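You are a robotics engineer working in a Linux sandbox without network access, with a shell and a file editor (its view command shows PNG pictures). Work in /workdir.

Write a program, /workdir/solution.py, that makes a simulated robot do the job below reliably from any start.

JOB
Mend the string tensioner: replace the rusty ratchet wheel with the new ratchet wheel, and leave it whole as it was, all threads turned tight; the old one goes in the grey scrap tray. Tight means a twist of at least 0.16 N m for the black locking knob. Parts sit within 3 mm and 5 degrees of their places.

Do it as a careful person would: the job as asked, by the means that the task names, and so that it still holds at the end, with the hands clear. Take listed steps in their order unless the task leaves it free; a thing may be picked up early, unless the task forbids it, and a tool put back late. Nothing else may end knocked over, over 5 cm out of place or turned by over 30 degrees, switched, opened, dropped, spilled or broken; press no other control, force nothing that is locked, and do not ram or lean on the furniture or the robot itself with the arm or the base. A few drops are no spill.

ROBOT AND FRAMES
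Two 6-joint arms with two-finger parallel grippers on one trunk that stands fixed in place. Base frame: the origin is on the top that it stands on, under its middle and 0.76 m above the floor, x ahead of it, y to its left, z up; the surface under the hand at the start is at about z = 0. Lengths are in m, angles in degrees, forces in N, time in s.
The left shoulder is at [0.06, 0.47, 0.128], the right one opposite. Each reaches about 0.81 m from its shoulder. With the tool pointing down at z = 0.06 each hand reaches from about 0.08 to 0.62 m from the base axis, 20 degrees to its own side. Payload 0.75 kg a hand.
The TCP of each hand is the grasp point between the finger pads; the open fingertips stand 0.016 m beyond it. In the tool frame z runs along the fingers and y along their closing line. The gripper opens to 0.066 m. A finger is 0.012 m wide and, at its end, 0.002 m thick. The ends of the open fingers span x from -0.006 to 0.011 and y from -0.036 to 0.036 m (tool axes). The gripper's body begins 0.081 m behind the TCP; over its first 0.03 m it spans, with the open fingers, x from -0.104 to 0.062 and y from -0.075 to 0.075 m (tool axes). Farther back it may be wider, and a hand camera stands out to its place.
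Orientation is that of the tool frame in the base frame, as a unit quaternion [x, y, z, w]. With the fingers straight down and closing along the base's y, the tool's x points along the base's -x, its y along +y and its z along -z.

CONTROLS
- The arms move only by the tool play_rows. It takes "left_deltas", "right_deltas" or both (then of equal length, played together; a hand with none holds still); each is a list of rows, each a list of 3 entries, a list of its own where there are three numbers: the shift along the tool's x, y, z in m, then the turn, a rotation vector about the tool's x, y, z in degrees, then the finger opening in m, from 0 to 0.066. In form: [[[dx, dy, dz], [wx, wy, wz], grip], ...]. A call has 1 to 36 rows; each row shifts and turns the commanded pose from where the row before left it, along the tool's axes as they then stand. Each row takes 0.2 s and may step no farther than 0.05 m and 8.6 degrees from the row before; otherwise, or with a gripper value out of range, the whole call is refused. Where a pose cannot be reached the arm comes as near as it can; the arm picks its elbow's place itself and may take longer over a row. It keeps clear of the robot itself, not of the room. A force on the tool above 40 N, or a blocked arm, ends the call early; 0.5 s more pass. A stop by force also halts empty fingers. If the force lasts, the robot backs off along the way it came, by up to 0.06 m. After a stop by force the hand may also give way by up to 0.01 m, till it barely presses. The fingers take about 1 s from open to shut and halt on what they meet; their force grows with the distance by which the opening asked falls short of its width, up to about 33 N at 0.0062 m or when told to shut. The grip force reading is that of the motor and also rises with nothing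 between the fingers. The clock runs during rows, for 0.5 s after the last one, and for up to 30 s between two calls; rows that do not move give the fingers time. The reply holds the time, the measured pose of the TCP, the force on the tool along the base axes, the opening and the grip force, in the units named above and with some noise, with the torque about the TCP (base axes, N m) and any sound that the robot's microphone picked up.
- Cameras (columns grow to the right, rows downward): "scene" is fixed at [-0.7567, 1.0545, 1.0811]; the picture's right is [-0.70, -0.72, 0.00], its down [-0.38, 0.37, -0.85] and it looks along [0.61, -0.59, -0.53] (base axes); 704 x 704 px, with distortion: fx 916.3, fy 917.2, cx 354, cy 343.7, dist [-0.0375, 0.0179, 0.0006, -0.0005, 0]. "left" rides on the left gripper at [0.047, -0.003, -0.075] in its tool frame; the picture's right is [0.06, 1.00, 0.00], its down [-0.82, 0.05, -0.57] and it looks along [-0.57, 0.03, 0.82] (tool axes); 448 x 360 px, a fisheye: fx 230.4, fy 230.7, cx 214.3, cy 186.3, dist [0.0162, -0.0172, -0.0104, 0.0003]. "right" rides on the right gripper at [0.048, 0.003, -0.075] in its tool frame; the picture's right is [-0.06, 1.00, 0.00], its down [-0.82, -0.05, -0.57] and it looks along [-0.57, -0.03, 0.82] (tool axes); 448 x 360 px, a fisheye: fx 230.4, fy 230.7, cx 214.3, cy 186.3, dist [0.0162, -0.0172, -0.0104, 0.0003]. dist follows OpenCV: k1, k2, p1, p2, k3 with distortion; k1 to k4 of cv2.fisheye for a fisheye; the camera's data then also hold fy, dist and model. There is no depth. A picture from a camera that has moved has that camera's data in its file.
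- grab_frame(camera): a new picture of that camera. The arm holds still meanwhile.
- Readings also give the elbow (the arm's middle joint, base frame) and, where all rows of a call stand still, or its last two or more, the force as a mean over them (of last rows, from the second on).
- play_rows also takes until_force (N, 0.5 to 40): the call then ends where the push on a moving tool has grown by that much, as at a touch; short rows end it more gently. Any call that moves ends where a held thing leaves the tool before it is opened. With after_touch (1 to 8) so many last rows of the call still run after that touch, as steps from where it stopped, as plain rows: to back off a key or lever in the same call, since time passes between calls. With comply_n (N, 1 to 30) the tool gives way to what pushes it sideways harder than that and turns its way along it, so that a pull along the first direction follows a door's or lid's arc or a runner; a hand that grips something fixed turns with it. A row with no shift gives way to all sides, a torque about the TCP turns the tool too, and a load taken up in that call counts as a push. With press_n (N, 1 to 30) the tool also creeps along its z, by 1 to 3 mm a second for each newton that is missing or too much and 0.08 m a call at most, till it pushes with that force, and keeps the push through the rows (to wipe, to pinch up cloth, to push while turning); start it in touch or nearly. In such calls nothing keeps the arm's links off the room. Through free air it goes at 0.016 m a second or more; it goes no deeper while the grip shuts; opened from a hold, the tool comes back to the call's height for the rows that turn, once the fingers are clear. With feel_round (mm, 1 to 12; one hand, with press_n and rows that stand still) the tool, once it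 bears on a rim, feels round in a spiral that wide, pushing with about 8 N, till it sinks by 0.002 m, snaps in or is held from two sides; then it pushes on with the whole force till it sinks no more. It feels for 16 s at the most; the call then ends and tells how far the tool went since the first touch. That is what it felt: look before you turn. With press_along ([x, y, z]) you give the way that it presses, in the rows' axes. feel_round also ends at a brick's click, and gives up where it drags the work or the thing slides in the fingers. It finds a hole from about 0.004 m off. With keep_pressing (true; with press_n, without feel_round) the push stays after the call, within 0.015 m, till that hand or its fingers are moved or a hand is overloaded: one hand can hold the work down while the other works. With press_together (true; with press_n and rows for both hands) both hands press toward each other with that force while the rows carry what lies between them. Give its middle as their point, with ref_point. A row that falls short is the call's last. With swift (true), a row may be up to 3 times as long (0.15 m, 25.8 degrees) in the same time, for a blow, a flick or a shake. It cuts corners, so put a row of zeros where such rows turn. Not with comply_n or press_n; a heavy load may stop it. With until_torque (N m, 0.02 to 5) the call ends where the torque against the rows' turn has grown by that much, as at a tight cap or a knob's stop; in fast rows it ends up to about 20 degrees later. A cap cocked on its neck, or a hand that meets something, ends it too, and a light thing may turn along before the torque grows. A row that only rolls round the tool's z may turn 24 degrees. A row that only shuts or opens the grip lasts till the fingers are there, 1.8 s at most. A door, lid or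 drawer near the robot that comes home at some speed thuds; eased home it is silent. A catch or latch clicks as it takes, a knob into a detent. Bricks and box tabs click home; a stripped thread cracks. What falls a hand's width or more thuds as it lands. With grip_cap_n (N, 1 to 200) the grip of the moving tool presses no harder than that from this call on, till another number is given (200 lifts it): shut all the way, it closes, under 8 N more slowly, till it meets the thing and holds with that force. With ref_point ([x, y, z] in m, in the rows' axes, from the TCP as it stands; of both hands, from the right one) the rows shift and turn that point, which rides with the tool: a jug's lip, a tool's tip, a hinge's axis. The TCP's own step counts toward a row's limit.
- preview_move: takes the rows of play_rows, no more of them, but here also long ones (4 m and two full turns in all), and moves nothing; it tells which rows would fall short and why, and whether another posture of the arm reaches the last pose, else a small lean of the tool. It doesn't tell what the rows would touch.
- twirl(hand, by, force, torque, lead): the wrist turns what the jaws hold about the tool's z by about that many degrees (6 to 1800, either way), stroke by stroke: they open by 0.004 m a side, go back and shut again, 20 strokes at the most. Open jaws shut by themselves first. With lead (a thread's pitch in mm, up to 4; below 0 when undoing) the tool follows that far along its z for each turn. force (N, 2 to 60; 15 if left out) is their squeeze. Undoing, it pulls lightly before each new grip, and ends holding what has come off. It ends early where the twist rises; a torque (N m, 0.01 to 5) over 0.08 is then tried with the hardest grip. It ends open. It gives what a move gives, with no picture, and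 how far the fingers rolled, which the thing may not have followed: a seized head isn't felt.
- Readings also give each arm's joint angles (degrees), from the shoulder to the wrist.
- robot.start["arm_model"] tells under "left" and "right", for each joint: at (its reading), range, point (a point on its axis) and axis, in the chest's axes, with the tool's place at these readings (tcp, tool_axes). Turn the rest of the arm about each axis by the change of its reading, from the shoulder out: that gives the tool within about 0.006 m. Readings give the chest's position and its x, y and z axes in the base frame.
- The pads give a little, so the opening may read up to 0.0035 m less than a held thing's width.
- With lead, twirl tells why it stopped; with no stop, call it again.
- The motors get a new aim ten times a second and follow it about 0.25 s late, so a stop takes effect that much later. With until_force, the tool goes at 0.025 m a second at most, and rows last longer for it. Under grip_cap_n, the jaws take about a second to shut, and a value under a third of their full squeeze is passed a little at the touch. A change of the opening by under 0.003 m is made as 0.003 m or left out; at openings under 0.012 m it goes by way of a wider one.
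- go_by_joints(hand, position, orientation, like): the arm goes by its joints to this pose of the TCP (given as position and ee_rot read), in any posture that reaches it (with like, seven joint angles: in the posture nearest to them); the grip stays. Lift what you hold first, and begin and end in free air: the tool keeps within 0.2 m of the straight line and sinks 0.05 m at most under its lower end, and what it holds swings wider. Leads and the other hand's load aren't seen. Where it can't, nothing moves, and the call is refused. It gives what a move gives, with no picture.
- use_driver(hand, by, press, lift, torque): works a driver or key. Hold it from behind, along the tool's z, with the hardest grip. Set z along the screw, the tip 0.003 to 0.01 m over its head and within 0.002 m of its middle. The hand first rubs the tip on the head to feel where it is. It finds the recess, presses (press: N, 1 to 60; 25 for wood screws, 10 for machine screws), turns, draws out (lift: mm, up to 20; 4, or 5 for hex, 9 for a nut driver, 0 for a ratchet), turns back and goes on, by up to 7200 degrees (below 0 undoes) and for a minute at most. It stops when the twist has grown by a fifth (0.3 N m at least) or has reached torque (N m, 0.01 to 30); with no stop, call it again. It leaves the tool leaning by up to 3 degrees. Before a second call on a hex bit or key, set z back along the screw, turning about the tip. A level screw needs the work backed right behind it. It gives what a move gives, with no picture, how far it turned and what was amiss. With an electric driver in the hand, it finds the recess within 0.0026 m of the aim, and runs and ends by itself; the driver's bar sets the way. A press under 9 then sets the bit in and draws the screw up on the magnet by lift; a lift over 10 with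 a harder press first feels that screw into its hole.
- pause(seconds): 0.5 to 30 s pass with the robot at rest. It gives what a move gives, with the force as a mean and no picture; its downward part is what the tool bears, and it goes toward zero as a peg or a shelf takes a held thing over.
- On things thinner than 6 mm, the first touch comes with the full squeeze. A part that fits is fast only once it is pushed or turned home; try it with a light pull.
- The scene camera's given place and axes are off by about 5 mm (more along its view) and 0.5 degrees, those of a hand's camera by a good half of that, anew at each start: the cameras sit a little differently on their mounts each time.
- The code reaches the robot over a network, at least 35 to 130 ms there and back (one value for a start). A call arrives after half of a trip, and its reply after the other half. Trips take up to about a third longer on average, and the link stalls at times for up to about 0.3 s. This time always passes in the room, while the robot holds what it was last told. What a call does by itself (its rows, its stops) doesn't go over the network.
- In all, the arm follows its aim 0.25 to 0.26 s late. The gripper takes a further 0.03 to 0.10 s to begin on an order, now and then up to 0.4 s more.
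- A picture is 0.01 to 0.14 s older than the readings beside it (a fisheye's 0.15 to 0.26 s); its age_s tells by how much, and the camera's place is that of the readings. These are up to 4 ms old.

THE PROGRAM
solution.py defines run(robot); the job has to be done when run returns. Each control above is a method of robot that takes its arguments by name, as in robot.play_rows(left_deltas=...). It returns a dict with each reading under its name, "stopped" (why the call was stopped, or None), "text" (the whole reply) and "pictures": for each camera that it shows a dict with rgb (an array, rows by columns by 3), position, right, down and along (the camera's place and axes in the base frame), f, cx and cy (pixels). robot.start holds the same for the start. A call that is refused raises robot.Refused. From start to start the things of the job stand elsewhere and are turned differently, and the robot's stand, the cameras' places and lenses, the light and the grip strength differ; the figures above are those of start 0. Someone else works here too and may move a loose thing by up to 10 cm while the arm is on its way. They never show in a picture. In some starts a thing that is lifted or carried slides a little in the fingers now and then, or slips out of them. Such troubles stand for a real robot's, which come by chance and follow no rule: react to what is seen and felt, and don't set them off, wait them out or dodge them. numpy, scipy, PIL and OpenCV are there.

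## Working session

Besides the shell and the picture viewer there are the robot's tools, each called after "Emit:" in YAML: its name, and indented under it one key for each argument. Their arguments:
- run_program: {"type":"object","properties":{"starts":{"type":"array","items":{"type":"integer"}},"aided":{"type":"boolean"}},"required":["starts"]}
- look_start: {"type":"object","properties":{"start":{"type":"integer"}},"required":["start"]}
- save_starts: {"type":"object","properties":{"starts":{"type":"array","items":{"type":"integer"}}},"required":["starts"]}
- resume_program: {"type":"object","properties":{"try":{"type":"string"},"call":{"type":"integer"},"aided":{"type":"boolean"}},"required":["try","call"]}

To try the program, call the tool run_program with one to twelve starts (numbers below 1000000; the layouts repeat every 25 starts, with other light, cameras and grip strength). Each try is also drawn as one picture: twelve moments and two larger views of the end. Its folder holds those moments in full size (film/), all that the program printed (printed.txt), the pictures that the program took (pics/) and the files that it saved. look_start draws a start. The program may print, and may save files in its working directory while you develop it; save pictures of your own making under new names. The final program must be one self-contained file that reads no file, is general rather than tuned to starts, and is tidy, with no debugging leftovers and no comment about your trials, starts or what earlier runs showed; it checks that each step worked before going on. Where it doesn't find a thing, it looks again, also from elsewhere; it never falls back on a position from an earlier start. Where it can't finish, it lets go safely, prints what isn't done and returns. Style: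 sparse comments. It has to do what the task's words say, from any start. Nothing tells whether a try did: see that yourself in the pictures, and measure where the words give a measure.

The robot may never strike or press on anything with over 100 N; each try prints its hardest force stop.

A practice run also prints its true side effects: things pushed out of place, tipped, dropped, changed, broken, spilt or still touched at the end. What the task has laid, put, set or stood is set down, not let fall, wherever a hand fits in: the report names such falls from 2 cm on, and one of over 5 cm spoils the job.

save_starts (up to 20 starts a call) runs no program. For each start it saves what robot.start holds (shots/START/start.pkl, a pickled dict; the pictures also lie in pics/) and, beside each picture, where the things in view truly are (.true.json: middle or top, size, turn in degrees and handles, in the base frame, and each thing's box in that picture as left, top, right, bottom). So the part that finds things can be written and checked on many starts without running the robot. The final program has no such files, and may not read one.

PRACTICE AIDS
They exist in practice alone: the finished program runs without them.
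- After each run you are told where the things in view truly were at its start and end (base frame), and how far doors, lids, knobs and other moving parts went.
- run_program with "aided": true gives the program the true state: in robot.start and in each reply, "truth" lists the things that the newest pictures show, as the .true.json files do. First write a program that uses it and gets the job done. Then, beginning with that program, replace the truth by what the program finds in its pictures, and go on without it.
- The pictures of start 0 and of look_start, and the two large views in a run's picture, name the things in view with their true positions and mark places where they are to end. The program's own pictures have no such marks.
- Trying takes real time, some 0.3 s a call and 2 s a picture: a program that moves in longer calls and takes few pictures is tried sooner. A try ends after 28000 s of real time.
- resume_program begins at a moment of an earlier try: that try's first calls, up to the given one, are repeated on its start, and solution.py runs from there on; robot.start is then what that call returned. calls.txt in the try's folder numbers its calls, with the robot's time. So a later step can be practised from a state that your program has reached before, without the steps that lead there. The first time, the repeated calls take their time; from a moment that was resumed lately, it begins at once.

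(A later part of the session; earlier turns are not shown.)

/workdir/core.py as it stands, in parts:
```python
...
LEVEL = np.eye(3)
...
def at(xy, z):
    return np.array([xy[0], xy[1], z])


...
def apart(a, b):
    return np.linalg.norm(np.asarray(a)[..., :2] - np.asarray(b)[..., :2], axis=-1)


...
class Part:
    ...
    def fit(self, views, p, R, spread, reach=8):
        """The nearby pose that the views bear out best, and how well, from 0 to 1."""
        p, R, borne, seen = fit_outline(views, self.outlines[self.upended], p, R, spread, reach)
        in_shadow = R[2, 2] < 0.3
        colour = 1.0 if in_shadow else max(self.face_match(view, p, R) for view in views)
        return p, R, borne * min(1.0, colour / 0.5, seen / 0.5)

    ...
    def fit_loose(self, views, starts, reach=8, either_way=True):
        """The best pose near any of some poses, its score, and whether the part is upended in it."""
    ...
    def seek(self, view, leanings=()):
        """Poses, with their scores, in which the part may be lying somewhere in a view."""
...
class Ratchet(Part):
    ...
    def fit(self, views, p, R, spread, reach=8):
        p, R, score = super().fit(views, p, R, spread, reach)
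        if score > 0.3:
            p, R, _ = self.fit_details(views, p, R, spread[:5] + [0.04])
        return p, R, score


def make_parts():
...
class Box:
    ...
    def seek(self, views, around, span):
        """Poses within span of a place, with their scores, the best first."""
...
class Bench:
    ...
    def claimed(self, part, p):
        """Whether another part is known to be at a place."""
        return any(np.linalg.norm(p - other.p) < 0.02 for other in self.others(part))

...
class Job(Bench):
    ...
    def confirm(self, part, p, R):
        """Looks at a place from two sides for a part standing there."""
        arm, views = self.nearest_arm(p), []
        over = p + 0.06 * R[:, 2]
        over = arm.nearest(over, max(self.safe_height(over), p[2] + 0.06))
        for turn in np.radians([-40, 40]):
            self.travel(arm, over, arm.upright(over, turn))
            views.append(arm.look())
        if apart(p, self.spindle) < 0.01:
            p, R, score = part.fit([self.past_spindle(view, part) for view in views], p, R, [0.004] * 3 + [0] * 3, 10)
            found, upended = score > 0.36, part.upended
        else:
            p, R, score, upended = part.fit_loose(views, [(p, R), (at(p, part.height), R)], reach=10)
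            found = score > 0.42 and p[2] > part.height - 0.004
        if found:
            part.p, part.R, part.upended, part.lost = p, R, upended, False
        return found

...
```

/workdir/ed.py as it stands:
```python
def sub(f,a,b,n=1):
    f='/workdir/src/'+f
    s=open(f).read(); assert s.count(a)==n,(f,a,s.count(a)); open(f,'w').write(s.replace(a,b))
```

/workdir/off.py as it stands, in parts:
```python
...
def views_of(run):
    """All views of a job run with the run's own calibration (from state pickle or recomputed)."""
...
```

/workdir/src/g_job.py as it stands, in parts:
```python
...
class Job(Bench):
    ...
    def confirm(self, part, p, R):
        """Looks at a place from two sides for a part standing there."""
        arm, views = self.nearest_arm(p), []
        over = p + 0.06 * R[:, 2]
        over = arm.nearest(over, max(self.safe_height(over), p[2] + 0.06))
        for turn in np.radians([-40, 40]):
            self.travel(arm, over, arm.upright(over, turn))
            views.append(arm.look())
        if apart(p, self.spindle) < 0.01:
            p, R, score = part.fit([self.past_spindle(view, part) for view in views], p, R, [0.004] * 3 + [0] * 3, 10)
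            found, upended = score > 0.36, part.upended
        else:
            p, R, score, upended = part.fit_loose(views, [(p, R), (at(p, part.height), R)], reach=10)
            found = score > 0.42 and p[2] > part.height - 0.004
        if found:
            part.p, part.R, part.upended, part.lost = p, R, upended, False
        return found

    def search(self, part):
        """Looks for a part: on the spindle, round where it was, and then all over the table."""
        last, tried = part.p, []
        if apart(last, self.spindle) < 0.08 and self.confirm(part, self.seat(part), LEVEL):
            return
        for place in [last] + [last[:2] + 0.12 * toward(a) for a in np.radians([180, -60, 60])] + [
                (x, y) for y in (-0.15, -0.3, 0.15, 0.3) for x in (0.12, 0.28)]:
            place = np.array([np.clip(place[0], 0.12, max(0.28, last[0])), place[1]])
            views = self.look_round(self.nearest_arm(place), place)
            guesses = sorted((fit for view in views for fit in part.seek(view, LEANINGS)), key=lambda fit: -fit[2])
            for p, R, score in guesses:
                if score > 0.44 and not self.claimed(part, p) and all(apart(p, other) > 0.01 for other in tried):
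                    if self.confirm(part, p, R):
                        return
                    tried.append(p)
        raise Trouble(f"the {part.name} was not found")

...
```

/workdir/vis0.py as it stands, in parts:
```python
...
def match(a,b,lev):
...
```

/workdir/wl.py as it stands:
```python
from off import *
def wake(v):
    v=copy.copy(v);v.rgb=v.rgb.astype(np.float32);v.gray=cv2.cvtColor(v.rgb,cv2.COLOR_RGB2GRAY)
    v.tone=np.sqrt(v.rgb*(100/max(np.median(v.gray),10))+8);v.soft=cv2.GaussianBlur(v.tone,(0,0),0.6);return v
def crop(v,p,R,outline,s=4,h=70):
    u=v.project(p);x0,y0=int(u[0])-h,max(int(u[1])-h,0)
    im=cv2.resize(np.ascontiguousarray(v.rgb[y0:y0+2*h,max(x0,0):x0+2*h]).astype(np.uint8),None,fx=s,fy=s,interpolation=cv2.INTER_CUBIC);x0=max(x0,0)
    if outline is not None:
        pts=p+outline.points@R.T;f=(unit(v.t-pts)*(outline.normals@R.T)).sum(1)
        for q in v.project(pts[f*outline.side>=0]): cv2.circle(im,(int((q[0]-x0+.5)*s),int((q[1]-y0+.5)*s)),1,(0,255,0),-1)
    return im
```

Emit:
run_program:
  starts: [1006,1007,1008,1017,1018,1019]
  aided: true

```text
start 1006: the program ran to its end; ended at 908 s after 507 calls; force stops 0; side effects: none; picture: runs/038_start1006/film.png
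truly, at the start (base frame, m): tensioner base middle [0.164, -0.066, 0.061], turned -76.0 degrees; new ratchet wheel middle [0.227, 0.272, 0.015], turned -77.0 degrees; brass drum half middle [0.164, -0.066, 0.052], turned -76.0 degrees; blue drum half middle [0.164, -0.066, 0.066], turned -76.0 degrees; white nylon collar middle [0.164, -0.066, 0.081], turned -76.0 degrees; red hand wheel middle [0.164, -0.066, 0.098], turned -76.0 degrees; black locking knob middle [0.164, -0.066, 0.12], turned -76.0 degrees; rusty ratchet wheel middle [0.164, -0.066, 0.038], turned -76.0 degrees; winder scrap top [0.305, -0.309, 0.004], turned -91.0 degrees; grey scrap tray middle [0.305, -0.309, 0.016], turned -91.0 degrees; string hook middle [0.403, 0.603, 0.006], turned 96.0 degrees; stringing awl middle [0.396, 0.667, 0.006], turned 70.0 degrees; tensioner leaflet middle [0.52, -0.155, 0.133], turned -89.0 degrees; spare part board middle [0.273, 0.267, 0.01], turned -67.0 degrees
truly, at the end (base frame, m): tensioner base middle [0.165, -0.067, 0.061], turned -76.0 degrees; new ratchet wheel middle [0.165, -0.067, 0.038], turned -105.0 degrees; brass drum half middle [0.165, -0.067, 0.052], turned -69.0 degrees; blue drum half middle [0.165, -0.067, 0.066], turned -76.0 degrees; white nylon collar middle [0.165, -0.067, 0.081], turned -76.0 degrees; red hand wheel middle [0.165, -0.067, 0.098], turned -76.0 degrees; black locking knob middle [0.165, -0.067, 0.12], turned -83.0 degrees; rusty ratchet wheel middle [0.305, -0.308, 0.012], turned 28.0 degrees; winder scrap top [0.305, -0.309, 0.004], turned -91.0 degrees; grey scrap tray middle [0.305, -0.309, 0.016], turned -91.0 degrees; spare part board middle [0.273, 0.267, 0.01], turned -67.0 degrees; string hook middle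 [0.403, 0.603, 0.006], turned 96.0 degrees; stringing awl middle [0.396, 0.667, 0.006], turned 70.0 degrees; tensioner leaflet middle [0.52, -0.155, 0.133], turned -89.0 degrees
Trying again: the rusty ratchet wheel is not where it should be.
Trying again: the rusty ratchet wheel is held askew.
Trying again: the rusty ratchet wheel is not where it should be.
Trying again: the new ratchet wheel is not where it should be.
Trying again: the brass drum half is not where it should be.
done

start 1007: the program ran to its end; ended at 983 s after 581 calls; force stops 0; side effects: none; picture: runs/038_start1007/film.png
truly, at the start (base frame, m): tensioner base middle [0.202, -0.097, 0.061], turned -101.0 degrees; new ratchet wheel middle [0.241, 0.255, 0.016], turned -43.0 degrees; brass drum half middle [0.202, -0.097, 0.052], turned -101.0 degrees; blue drum half middle [0.202, -0.097, 0.066], turned -101.0 degrees; white nylon collar middle [0.202, -0.097, 0.081], turned -101.0 degrees; red hand wheel middle [0.202, -0.097, 0.098], turned -101.0 degrees; black locking knob middle [0.202, -0.097, 0.12], turned -101.0 degrees; rusty ratchet wheel middle [0.202, -0.097, 0.038], turned -101.0 degrees; winder scrap top [0.299, -0.337, 0.004], turned -63.0 degrees; string hook middle [0.403, 0.603, 0.006], turned 96.0 degrees; grey scrap tray middle [0.299, -0.337, 0.016], turned -63.0 degrees; stringing awl middle [0.396, 0.667, 0.006], turned 70.0 degrees; purple racket string middle [0.64, 0.457, 0.001]; tensioner leaflet middle [0.512, -0.095, 0.133], turned -92.0 degrees; spare part board middle [0.212, 0.246, 0.01], turned -124.0 degrees; torn-off packet strip middle [0.614, 0.664, 0.0], its own corners [[0.663, 0.64, 0.0], [0.669, 0.658, 0.0], [0.565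, 0.688, 0.0], [0.56, 0.67, 0.0]], 100% lying open
truly, at the end (base frame, m): tensioner base middle [0.202, -0.097, 0.061], turned -101.0 degrees; new ratchet wheel middle [0.202, -0.097, 0.038], turned -148.0 degrees; brass drum half middle [0.203, -0.097, 0.052], turned -162.0 degrees; blue drum half middle [0.202, -0.098, 0.066], turned -6.0 degrees; white nylon collar middle [0.203, -0.098, 0.081], turned -102.0 degrees; red hand wheel middle [0.203, -0.098, 0.098], turned -102.0 degrees; black locking knob middle [0.202, -0.097, 0.12], turned -121.0 degrees; rusty ratchet wheel middle [0.299, -0.336, 0.012], turned -154.0 degrees; winder scrap top [0.299, -0.337, 0.004], turned -63.0 degrees; grey scrap tray middle [0.299, -0.337, 0.016], turned -63.0 degrees; spare part board middle [0.211, 0.246, 0.01], turned -124.0 degrees; string hook middle [0.403, 0.603, 0.006], turned 96.0 degrees; stringing awl middle [0.396, 0.667, 0.006], turned 70.0 degrees; tensioner leaflet middle [0.512, -0.095, 0.133], turned -92.0 degrees
Trying again: the rusty ratchet wheel is not where it should be.
Trying again: the new ratchet wheel is not where it should be.
Trying again: the brass drum half is not where it should be.
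Trying again: the blue drum half is not where it should be.
done

start 1008: the program ran to its end; ended at 996 s after 574 calls; force stops 0; side effects: none; picture: runs/038_start1008/film.png
truly, at the start (base frame, m): tensioner base middle [0.198, -0.083, 0.061], turned -38.0 degrees; new ratchet wheel middle [0.17, 0.236, 0.014], turned 33.0 degrees; brass drum half middle [0.198, -0.083, 0.052], turned -38.0 degrees; blue drum half middle [0.198, -0.083, 0.066], turned -38.0 degrees; white nylon collar middle [0.198, -0.083, 0.081], turned -38.0 degrees; red hand wheel middle [0.198, -0.083, 0.098], turned -38.0 degrees; black locking knob middle [0.198, -0.083, 0.12], turned -38.0 degrees; rusty ratchet wheel middle [0.198, -0.083, 0.038], turned -38.0 degrees; winder scrap top [0.196, -0.324, 0.004], turned -107.0 degrees; grey scrap tray middle [0.196, -0.324, 0.016], turned -107.0 degrees; string hook middle [0.303, 0.553, 0.006], turned 96.0 degrees; stringing awl middle [0.296, 0.617, 0.006], turned 70.0 degrees; purple racket string middle [0.54, 0.407, 0.001]; torn-off packet strip middle [0.514, 0.614, 0.0], its own corners [[0.563, 0.59, 0.0], [0.569, 0.608, 0.0], [0.465, 0.638, 0.0], [0.46, 0.62, 0.0]], 100% lying open; tensioner leaflet middle [0.436, -0.123, 0.133], turned -92.0 degrees; clipper lever middle [0.408, 0.722, 0.013], turned to -0.0 degrees (shut 0.0, open 16.0)
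truly, at the end (base frame, m): tensioner base middle [0.198, -0.084, 0.061], turned -38.0 degrees; new ratchet wheel middle [0.197, -0.083, 0.038], turned 96.0 degrees; brass drum half middle [0.198, -0.084, 0.052], turned -54.0 degrees; blue drum half middle [0.198, -0.083, 0.066], turned 11.0 degrees; white nylon collar middle [0.198, -0.084, 0.081], turned -38.0 degrees; red hand wheel middle [0.198, -0.083, 0.098], turned -38.0 degrees; black locking knob middle [0.198, -0.084, 0.12], turned -17.0 degrees; rusty ratchet wheel middle [0.198, -0.321, 0.012], turned 163.0 degrees; winder scrap top [0.196, -0.324, 0.004], turned -107.0 degrees; grey scrap tray middle [0.196, -0.324, 0.016], turned -107.0 degrees; spare part board middle [0.169, 0.184, 0.01], turned -97.0 degrees; string hook middle [0.303, 0.553, 0.006], turned 96.0 degrees; tensioner leaflet middle [0.436, -0.123, 0.133], turned -92.0 degrees; purple racket string middle [0.54, 0.407, 0.001]
truly, parts that move: clipper lever turns from 0 (shut) to 16 (open) degrees: -0 at the start, -0 to -0 on the way, -0 at the end
Trying again: the rusty ratchet wheel is not where it should be.
Trying again: the new ratchet wheel is not where it should be.
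Trying again: the brass drum half is not where it should be.
Trying again: the fingers did not come round the brass drum half.
Trying again: the brass drum half is held askew.
Trying again: the blue drum half is not where it should be.
done

start 1017: the program ran to its end; ended at 1223 s after 673 calls; force stops 0; side effects: none; picture: runs/038_start1017/film.png
truly, at the start (base frame, m): tensioner base middle [0.306, -0.106, 0.061], turned -128.0 degrees; new ratchet wheel middle [0.295, 0.156, 0.014], turned 71.0 degrees; brass drum half middle [0.306, -0.106, 0.052], turned -128.0 degrees; blue drum half middle [0.306, -0.106, 0.066], turned -128.0 degrees; white nylon collar middle [0.306, -0.106, 0.081], turned -128.0 degrees; red hand wheel middle [0.306, -0.106, 0.098], turned -128.0 degrees; black locking knob middle [0.306, -0.106, 0.12], turned -128.0 degrees; rusty ratchet wheel middle [0.306, -0.106, 0.038], turned -128.0 degrees; winder scrap top [0.334, -0.359, 0.004], turned -99.0 degrees; grey scrap tray middle [0.334, -0.359, 0.016], turned -99.0 degrees; stringing awl middle [0.446, 0.617, 0.006], turned 70.0 degrees; string hook middle [0.453, 0.553, 0.006], turned 96.0 degrees; spare part board middle [0.265, 0.198, 0.01], turned -63.0 degrees
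truly, at the end (base frame, m): tensioner base middle [0.306, -0.106, 0.061], turned -128.0 degrees; new ratchet wheel middle [0.306, -0.106, 0.038], turned 37.0 degrees; brass drum half middle [0.306, -0.106, 0.052], turned 174.0 degrees; blue drum half middle [0.307, -0.106, 0.066], turned -146.0 degrees; white nylon collar middle [0.306, -0.106, 0.081], turned -146.0 degrees; red hand wheel middle [0.306, -0.106, 0.098], turned -30.0 degrees; black locking knob middle [0.306, -0.106, 0.12], turned -164.0 degrees; rusty ratchet wheel middle [0.334, -0.359, 0.012], turned -114.0 degrees; winder scrap top [0.334, -0.359, 0.004], turned -99.0 degrees; grey scrap tray middle [0.334, -0.359, 0.016], turned -99.0 degrees; spare part board middle [0.265, 0.198, 0.01], turned -63.0 degrees
Trying again: the blue drum half is not where it should be.
Trying again: the blue drum half is not where it should be.
Trying again: the brass drum half is not where it should be.
Trying again: the rusty ratchet wheel is not where it should be.
Trying again: the rusty ratchet wheel is not where it should be.
Trying again: the rusty ratchet wheel is held askew.
Trying again: the new ratchet wheel is not where it should be.
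Trying again: the new ratchet wheel is not where it should be.
Trying again: the brass drum half is not where it should be.
Trying again: the red hand wheel is not where it should be.
done

start 1018: the program ran to its end; ended at 1003 s after 485 calls; force stops 0; side effects: none; picture: runs/038_start1018/film.png
truly, at the start (base frame, m): tensioner base middle [0.219, -0.142, 0.061], turned -87.0 degrees; new ratchet wheel middle [0.286, 0.18, 0.015], turned 177.0 degrees; brass drum half middle [0.219, -0.142, 0.052], turned -87.0 degrees; blue drum half middle [0.219, -0.142, 0.066], turned -87.0 degrees; white nylon collar middle [0.219, -0.142, 0.081], turned -87.0 degrees; red hand wheel middle [0.219, -0.142, 0.098], turned -87.0 degrees; black locking knob middle [0.219, -0.142, 0.12], turned -87.0 degrees; rusty ratchet wheel middle [0.219, -0.142, 0.038], turned -87.0 degrees; winder scrap top [0.348, -0.333, 0.004], turned -83.0 degrees; grey scrap tray middle [0.348, -0.333, 0.016], turned -83.0 degrees; stringing awl middle [0.396, 0.617, 0.006], turned 70.0 degrees; string hook middle [0.403, 0.553, 0.006], turned 96.0 degrees; tensioner leaflet middle [0.538, -0.195, 0.133], turned -88.0 degrees; spare part board middle [0.252, 0.226, 0.01], turned -104.0 degrees
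truly, at the end (base frame, m): tensioner base middle [0.218, -0.143, 0.061], turned -87.0 degrees; new ratchet wheel middle [0.36, 0.183, 0.008], turned -179.0 degrees; brass drum half middle [0.327, -0.03, 0.007], turned -113.0 degrees; blue drum half middle [0.217, -0.282, 0.007], turned 44.0 degrees; white nylon collar middle [0.276, -0.441, 0.008], turned -164.0 degrees; red hand wheel middle [0.226, 0.005, 0.009], turned -94.0 degrees; black locking knob middle [0.067, -0.224, 0.013], turned -82.0 degrees; rusty ratchet wheel middle [0.347, -0.332, 0.012], turned 125.0 degrees; winder scrap top [0.348, -0.333, 0.004], turned -83.0 degrees; spare part board middle [0.252, 0.226, 0.01], turned -104.0 degrees; grey scrap tray middle [0.348, -0.333, 0.016], turned -83.0 degrees; string hook middle [0.403, 0.553, 0.006], turned 96.0 degrees; stringing awl middle [0.396, 0.617, 0.006], turned 70.0 degrees; tensioner leaflet middle [0.538, -0.195, 0.133], turned -88.0 degrees; purple racket string middle [0.64, 0.407, 0.001]
Trying again: the blue drum half is not where it should be.
Trying again: the blue drum half is not where it should be.
Trying again: the brass drum half is not where it should be.
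Trying again: the rusty ratchet wheel is not where it should be.
Trying again: the rusty ratchet wheel is not where it should be.
Trying again: the new ratchet wheel is not where it should be.
<run_path>.Trouble: the new ratchet wheel was not found ['run', 'test', 'run', 'persist', 'recover', 'limited', 'search']

start 1019: the program ran to its end; ended at 929 s after 518 calls; force stops 0; side effects: none; picture: runs/038_start1019/film.png
truly, at the start (base frame, m): tensioner base middle [0.237, 0.041, 0.061], turned -56.0 degrees; new ratchet wheel middle [0.275, 0.28, 0.016], turned 35.0 degrees; brass drum half middle [0.237, 0.041, 0.052], turned -56.0 degrees; blue drum half middle [0.237, 0.041, 0.066], turned -56.0 degrees; white nylon collar middle [0.237, 0.041, 0.081], turned -56.0 degrees; red hand wheel middle [0.237, 0.041, 0.098], turned -56.0 degrees; black locking knob middle [0.237, 0.041, 0.12], turned -56.0 degrees; rusty ratchet wheel middle [0.237, 0.041, 0.038], turned -56.0 degrees; winder scrap top [0.293, -0.277, 0.004], turned -62.0 degrees; grey scrap tray middle [0.293, -0.277, 0.016], turned -62.0 degrees; tensioner leaflet middle [0.513, -0.025, 0.133], turned -88.0 degrees; spare part board middle [0.257, 0.247, 0.01], turned -90.0 degrees
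truly, at the end (base frame, m): tensioner base middle [0.237, 0.041, 0.061], turned -56.0 degrees; new ratchet wheel middle [0.237, 0.042, 0.038], turned 106.0 degrees; brass drum half middle [0.237, 0.041, 0.052], turned 35.0 degrees; blue drum half middle [0.237, 0.041, 0.066], turned -132.0 degrees; white nylon collar middle [0.237, 0.041, 0.081], turned -56.0 degrees; red hand wheel middle [0.237, 0.041, 0.098], turned -71.0 degrees; black locking knob middle [0.237, 0.041, 0.12], turned -74.0 degrees; rusty ratchet wheel middle [0.295, -0.274, 0.012], turned -152.0 degrees; winder scrap top [0.293, -0.277, 0.004], turned -62.0 degrees; grey scrap tray middle [0.293, -0.277, 0.016], turned -62.0 degrees; spare part board middle [0.256, 0.247, 0.01], turned -90.0 degrees
Trying again: the brass drum half is not where it should be.
Trying again: the rusty ratchet wheel is not where it should be.
Trying again: the new ratchet wheel is not where it should be.
Trying again: the new ratchet wheel is not where it should be.
Trying again: the brass drum half is not where it should be.
Trying again: the blue drum half is not where it should be.
done
```

```bash
cd /workdir && grep -v -E "roll|aim" runs/038_start1018/notes.txt | sed -n '/===== 6/,$p' | cut -c1-170 | head -70; head -4 runs/038_start1018/notes.txt | cut -c1-200; cat an62.py
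```

```text
323   618 persist ===== 6 rusty ratchet wheel T[347.0 -332.0 12.0] t0
328   627 refit new ratch [285.1 182.1 24.6] tilt [0.0 0.0] moved 4.8 q 0.56 T[286.0 180.0 15.0] t0
330   631 lower True off [1.1 -1.9 0.5] F [ 0. -2.  4.]
331   631 refit new ratch [285.1 182.7 23.7] tilt [0.0 0.0] moved 1.1 q 0.53 T[286.0 180.0 15.0] t0
333   636 lower True off [1.0 -2.0 0.5] F [ 1. -1.  3.]
334   636 refit new ratch [285.0 183.0 23.7] tilt [0.0 0.0] moved 0.3 q 0.56 T[286.0 180.0 15.0] t0
334   636 reach_round left [1.8 -0.3 0.2] pitch 3
340   645 send INJECTED   [239.3 125.7 73.3] F [-0.  1.  2.]
340   645 !! check_hold the new ratchet wheel is not where it should be q 0.56
356   682 confirm new ratch [293.4 179.5 24.8] False q 0.03 T[360.0 183.0 8.0] t0
372   719 confirm new ratch [349.0 184.9 23.7] False q 0.29 T[360.0 183.0 8.0] t0
429   862 confirm new ratch [271.5 -455.1 49.6] False q 0.31 T[360.0 183.0 8.0] t0
445   899 confirm new ratch [477.3 -506.5 50.6] False q 0.19 T[360.0 183.0 8.0] t0
484   999 !! search the new ratchet wheel was not found q 0.63
 21    38 survey left  [226.9 -139.4 134.0] yaw 93.7 base [228.2 -149.0 19.0] q 0.69 [-0.1 0.3 -1.1 -1.4 -0.1]
 40    75 survey right  [218.1 -138.3 132.8] yaw 93.3 base [218.9 -138.7 19.0] q 0.63 [-0.3 0.6 2.4 -1.6 -2.9]
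 40    75 find_things tray [348.4 -326.5 31.0] new [282.8 181.5 28.8] T[286.0 180.0 15.0] t0 board [251.0 227.5 8.0] racket 2
 43    89 refit black loc [218.5 -136.8 134.4] tilt [0.0 0.0] moved 2.1 q 0.78 T[219.0 -142.0 120.0] t0
from wl import *
import sys
run,name,ns=sys.argv[1],sys.argv[2],[int(x) for x in sys.argv[3].split('-')]
arms,V,st,log=views_of(run);del log
V=[v for v in V if ns[0]<=v.n<=ns[1]];part={p.name.split()[0]:p for p in make_parts()}[name]
T=V[-1].truth[part.name];print(run,T['centre'],T['tilt']);ims=[]
for v in V[:12]:
    c=np.array(T['centre'])+v.off
    im=v.rgb.copy()
    f=part.seek(v,LEANINGS)
    print(v.n,['%.2f %s t%.0f'%(s,((p-c)*1000).round() if np.linalg.norm(p-c)<.03 else 'x',np.degrees(np.arccos(R[2,2]))) for p,R,s in f[:3]])
    for p,R,s in f[:1]:
        for q in v.project(p+part.outlines[0].points@R.T): cv2.circle(im,(int(q[0]),int(q[1])),0,(0,255,0),-1)
    ims.append(im)
save(ims,cols=4)
```

View /workdir/runs/038_start1018/film.png

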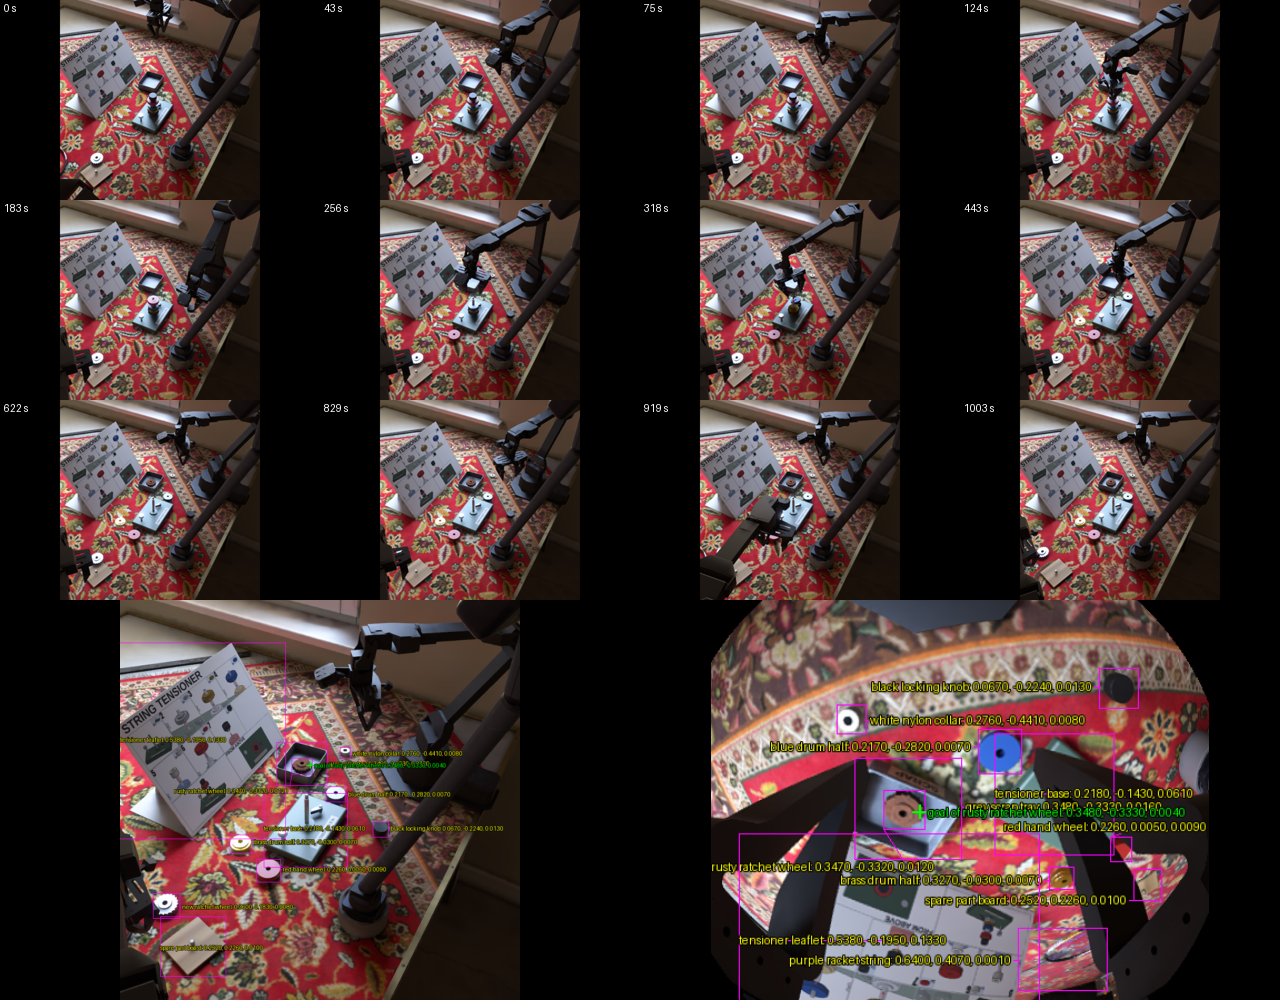

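```bash
cd /workdir && python3 an62.py 038_start1018 new 341-380
```

```text
038_start1018 [0.36, 0.183, 0.008] 0
344 ['0.58 x t18', '0.37 x t3', '0.24 x t30']
347 ['0.56 x t16', '0.34 x t3', '0.21 x t11']
350 ['0.57 x t16', '0.45 x t11', '0.13 x t39']
353 ['0.58 [-1. -1.  9.] t1', '0.18 x t37', '0.16 x t32']
356 ['0.53 [-3. -2. 10.] t1', '0.32 x t11', '0.27 x t24']
360 ['0.32 x t46', '0.23 x t9', '0.22 x t25']
363 ['0.53 [-10.  -2.  16.] t2', '0.46 x t4', '0.31 x t30']
366 ['0.46 [-12.  -5.  16.] t2', '0.37 x t13', '0.23 x t35']
369 ['0.56 [-0. -1.  9.] t0', '0.20 x t35', '0.19 x t30']
372 ['0.53 [-2. -1.  9.] t1', '0.25 x t12', '0.22 x t45']
375 ['0.67 [-1. -4.  9.] t3', '0.42 x t53', '0.36 x t15']
378 ['0.61 [-0. -2.  7.] t3', '0.41 x t6', '0.37 x t37']
```

View /workdir/v/a.png

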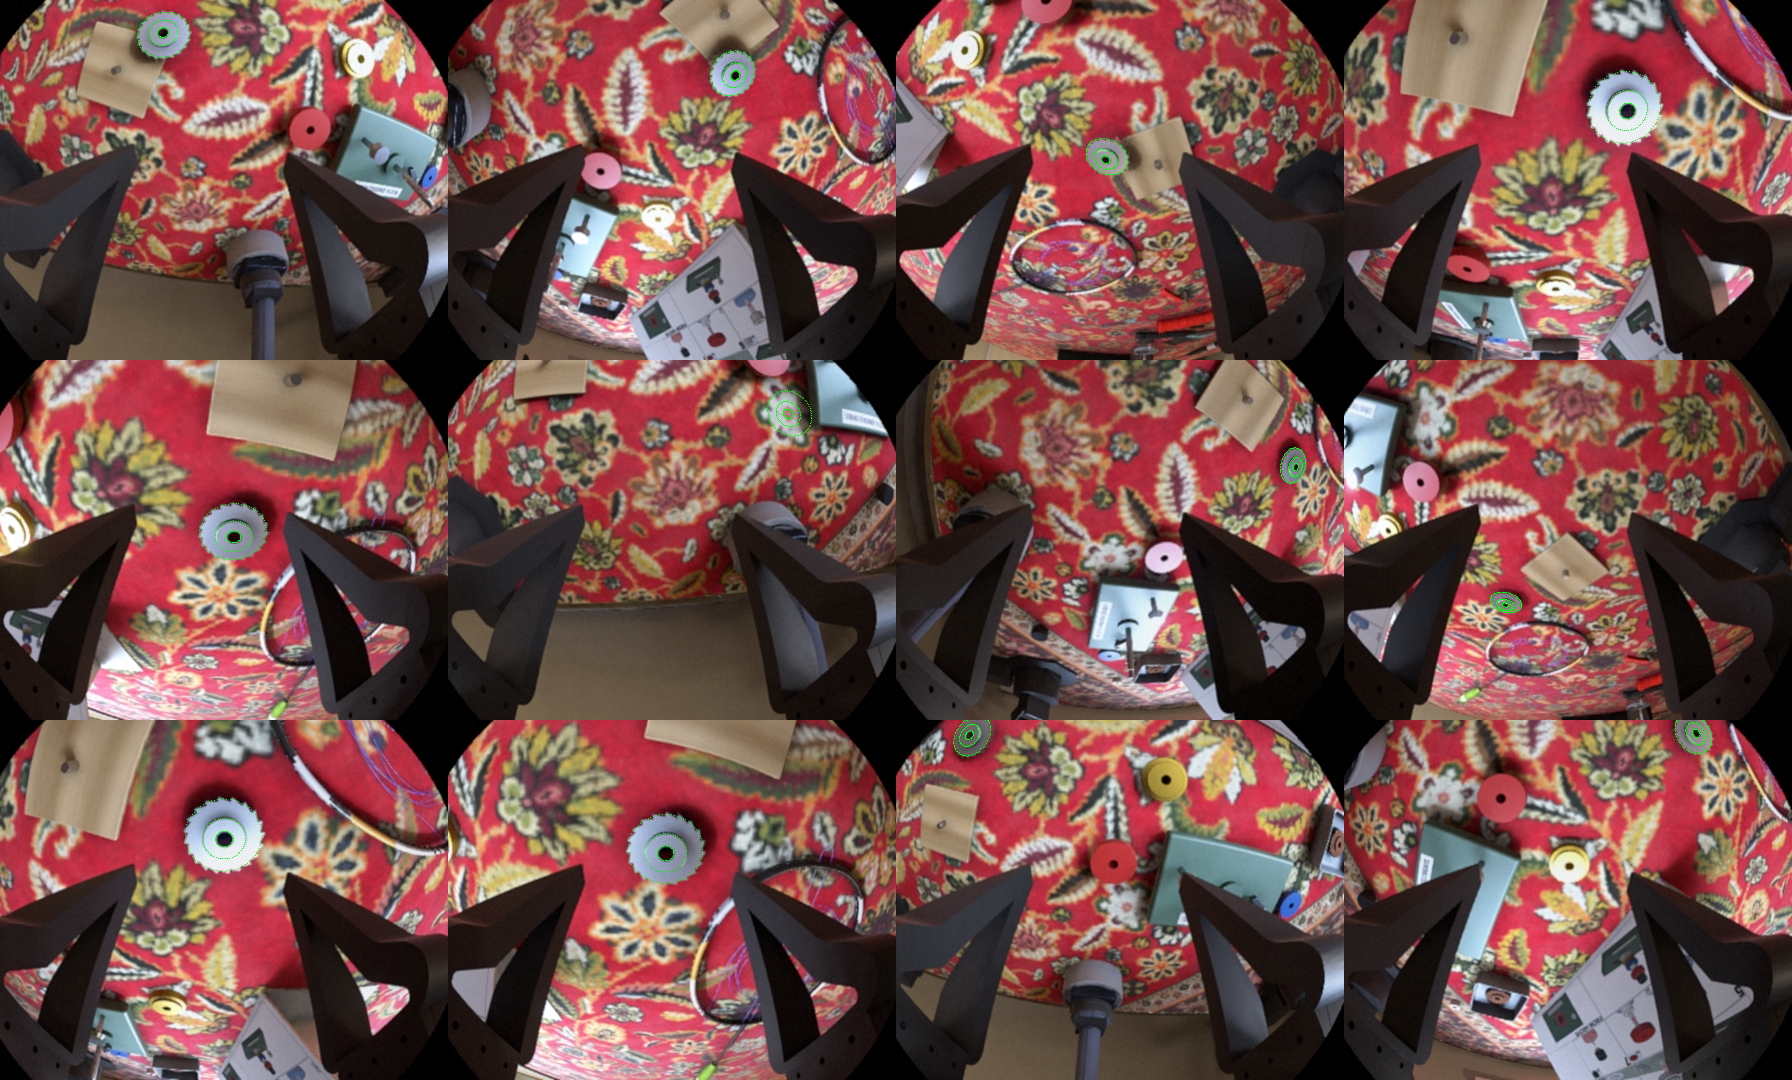

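```bash
cd /workdir && python3 - <<'EOF'
from ed import sub
sub('g_job.py','''            p, R, score, upended = part.fit_loose(views, [(p, R), (at(p, part.height), R)], reach=10)
''','''            nearby = [fit[:2] for view in views for fit in part.seek(view) if apart(fit[0], p) < 0.025]
            p, R, score, upended = part.fit_loose(views, [(p, R), (at(p, part.height), R)] + nearby, reach=10)
''')
sub('g_job.py','''                if score > 0.44 and not self.claimed(part, p) and all(apart(p, other) > 0.01 for other in tried):
                    if self.confirm(part, p, R):
                        return
                    tried.append(p)
''','''                to_beat = max([0.44] + [old + 0.03 for other, old in tried if apart(p, other) < 0.01])
                if score > to_beat and not self.claimed(part, p):
                    if self.confirm(part, p, R):
                        return
                    tried.append((p, score))
''')
EOF
./mk.sh tj tf; cat > an69.py <<'EOF'
from wl import *
import sys,re
# replay every confirm of some runs with the new starts
for run in sys.argv[1:]:
    arms,V,st,log=views_of(run);del log
    byn={v.n:i for i,v in enumerate(V)}
    parts={p.name[:9]:p for p in make_parts()}
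    for l in open(f'runs/{run}/notes.txt'):
        m=re.match(r'\s*(\d+)\s+\d+ confirm (.{9}) \[(\S+) (\S+) (\S+)\] (True|False)',l)
        if not m: continue
        n=int(m[1]);part=parts[m[2]];p=np.array([float(x) for x in m.group(3,4,5)])/1000
        views=V[byn[n]-1:byn[n]+1];T=views[-1].truth[part.name];c=np.array(T['centre'])+views[-1].off
        if m[6]=='True' or p[2]>0.05 and apart(p,views[-1].truth['tensioner base']['centre'])<.02: continue
        t=time.time()
        nearby=[fit[:2] for view in views for fit in part.seek(view) if apart(fit[0],p)<0.025]
        q,R,s,u=part.fit_loose(views,[(p,LEVEL),(at(p,part.height),LEVEL)]+nearby,reach=10)
        print(run,n,m[2],m[6],'guess off %.0f'%(apart(p,c)*1000),'-> score %.2f z %.0f off %.0f'%(s,q[2]*1000,apart(q,c)*1000),len(nearby),'%.1fs'%(time.time()-t))
    del V
EOF
python3 an69.py 038_start1018 038_start1017 038_start1008 038_start1019 037_start1005 037_start1009 037_start1010 037_start1011 037_start1012 037_start1014 037_start1016
```

```text
038_start1018 356 new ratch False guess off 66 -> score 0.03 z 32 off 64 0 0.6s
038_start1018 372 new ratch False guess off 10 -> score 0.53 z 15 off 1 3 0.8s
038_start1018 429 new ratch False guess off 648 -> score 0.49 z 16 off 628 1 0.7s
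038_start1018 445 new ratch False guess off 703 -> score 0.18 z 9 off 703 0 0.6s
038_start1017 292 rusty rat False guess off 45 -> score 0.05 z 9 off 43 0 0.8s
037_start1011 168 blue drum False guess off 49 -> score 0.07 z 11 off 28 1 0.3s
037_start1011 174 blue drum False guess off 57 -> score 0.11 z 35 off 30 1 0.3s
```

```bash
cd /workdir && python3 - <<'EOF'
from ed import sub
sub('g_job.py','''            found = score > 0.42 and p[2] > part.height - 0.004
''','''            found = score > 0.42 and p[2] > part.height - 0.004 and not self.claimed(part, p)
''')
EOF
./mk.sh tj tf; grep -n "def confirm" -A 42 core.py; awk 'length>120{print FILENAME": "FNR": "length}' core.py; grep -n "#" core.py; cp -r src src_038; cp core.py solution.py; python3 -c "import solution"; grep -n -E "truth|open\(|pickle" solution.py
```

```text
1205:    def confirm(self, part, p, R):
1206-        """Looks at a place from two sides for a part standing there."""
1207-        arm, views = self.nearest_arm(p), []
1208-        over = p + 0.06 * R[:, 2]
1209-        over = arm.nearest(over, max(self.safe_height(over), p[2] + 0.06))
1210-        for turn in np.radians([-40, 40]):
1211-            self.travel(arm, over, arm.upright(over, turn))
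1212-            views.append(arm.look())
1213-        if apart(p, self.spindle) < 0.01:
1214-            p, R, score = part.fit([self.past_spindle(view, part) for view in views], p, R, [0.004] * 3 + [0] * 3, 10)
1215-            found, upended = score > 0.36, part.upended
1216-        else:
1217-            nearby = [fit[:2] for view in views for fit in part.seek(view) if apart(fit[0], p) < 0.025]
1218-            p, R, score, upended = part.fit_loose(views, [(p, R), (at(p, part.height), R)] + nearby, reach=10)
1219-            found = score > 0.42 and p[2] > part.height - 0.004 and not self.claimed(part, p)
1220-        if found:
1221-            part.p, part.R, part.upended, part.lost = p, R, upended, False
1222-        return found
1223-
1224-    def search(self, part):
1225-        """Looks for a part: on the spindle, round where it was, and then all over the table."""
1226-        last, tried = part.p, []
1227-        if apart(last, self.spindle) < 0.08 and self.confirm(part, self.seat(part), LEVEL):
1228-            return
1229-        for place in [last] + [last[:2] + 0.12 * toward(a) for a in np.radians([180, -60, 60])] + [
1230-                (x, y) for y in (-0.15, -0.3, 0.15, 0.3) for x in (0.12, 0.28)]:
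1231-            place = np.array([np.clip(place[0], 0.12, max(0.28, last[0])), place[1]])
1232-            views = self.look_round(self.nearest_arm(place), place)
1233-            guesses = sorted((fit for view in views for fit in part.seek(view, LEANINGS)), key=lambda fit: -fit[2])
1234-            for p, R, score in guesses:
1235-                to_beat = max([0.44] + [old + 0.03 for other, old in tried if apart(p, other) < 0.01])
1236-                if score > to_beat and not self.claimed(part, p):
1237-                    if self.confirm(part, p, R):
1238-                        return
1239-                    tried.append((p, score))
1240-        raise Trouble(f"the {part.name} was not found")
1241-
1242-    def review(self):
1243-        """Makes sure of all parts that lie loose."""
1244-        for part in self.parts:
1245-            if not self.on_spindle(part) and not self.confirm(part, part.p, part.R):
1246-                self.search(part)
1247-
14:TIPS = np.array([0.003, 0.0, 0.016])  # between the fingertips, in tool axes
85:        # Offsets of five joints, the foot's turn and shift, the camera mount's turn and shift.
622:BODY, SWING = 0.07, 0.135  # how far behind the TCP the gripper's body begins, and how wide it swings
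631:        self.fade = fade  # the least share of its colour that it shows; below 0 where it mirrors the warm cloth
632:        # Where its top lies in the hand. The knob, which has no hole, sits on the wrist's axis.
864:HOVER, LOW = 0.165, 0.075  # heights of the TCP over the spindle and over the open table
895:        self.balked = []  # places and tool axes at which a part could not be taken
938:        # The base's post and pawl, whichever way round it stands.
989:KNOB_SEATED, KNOB_FREE = 0.133, 0.141  # heights of its top
990:MEETING = np.array([0.25, 0.0, 0.28])  # where one hand passes a part to the other
1022:    # Moving
1092:    # Finding things
1200:            # The base stands loose and may creep.
1248:    # Holding things
1419:    # The steps of the job
```

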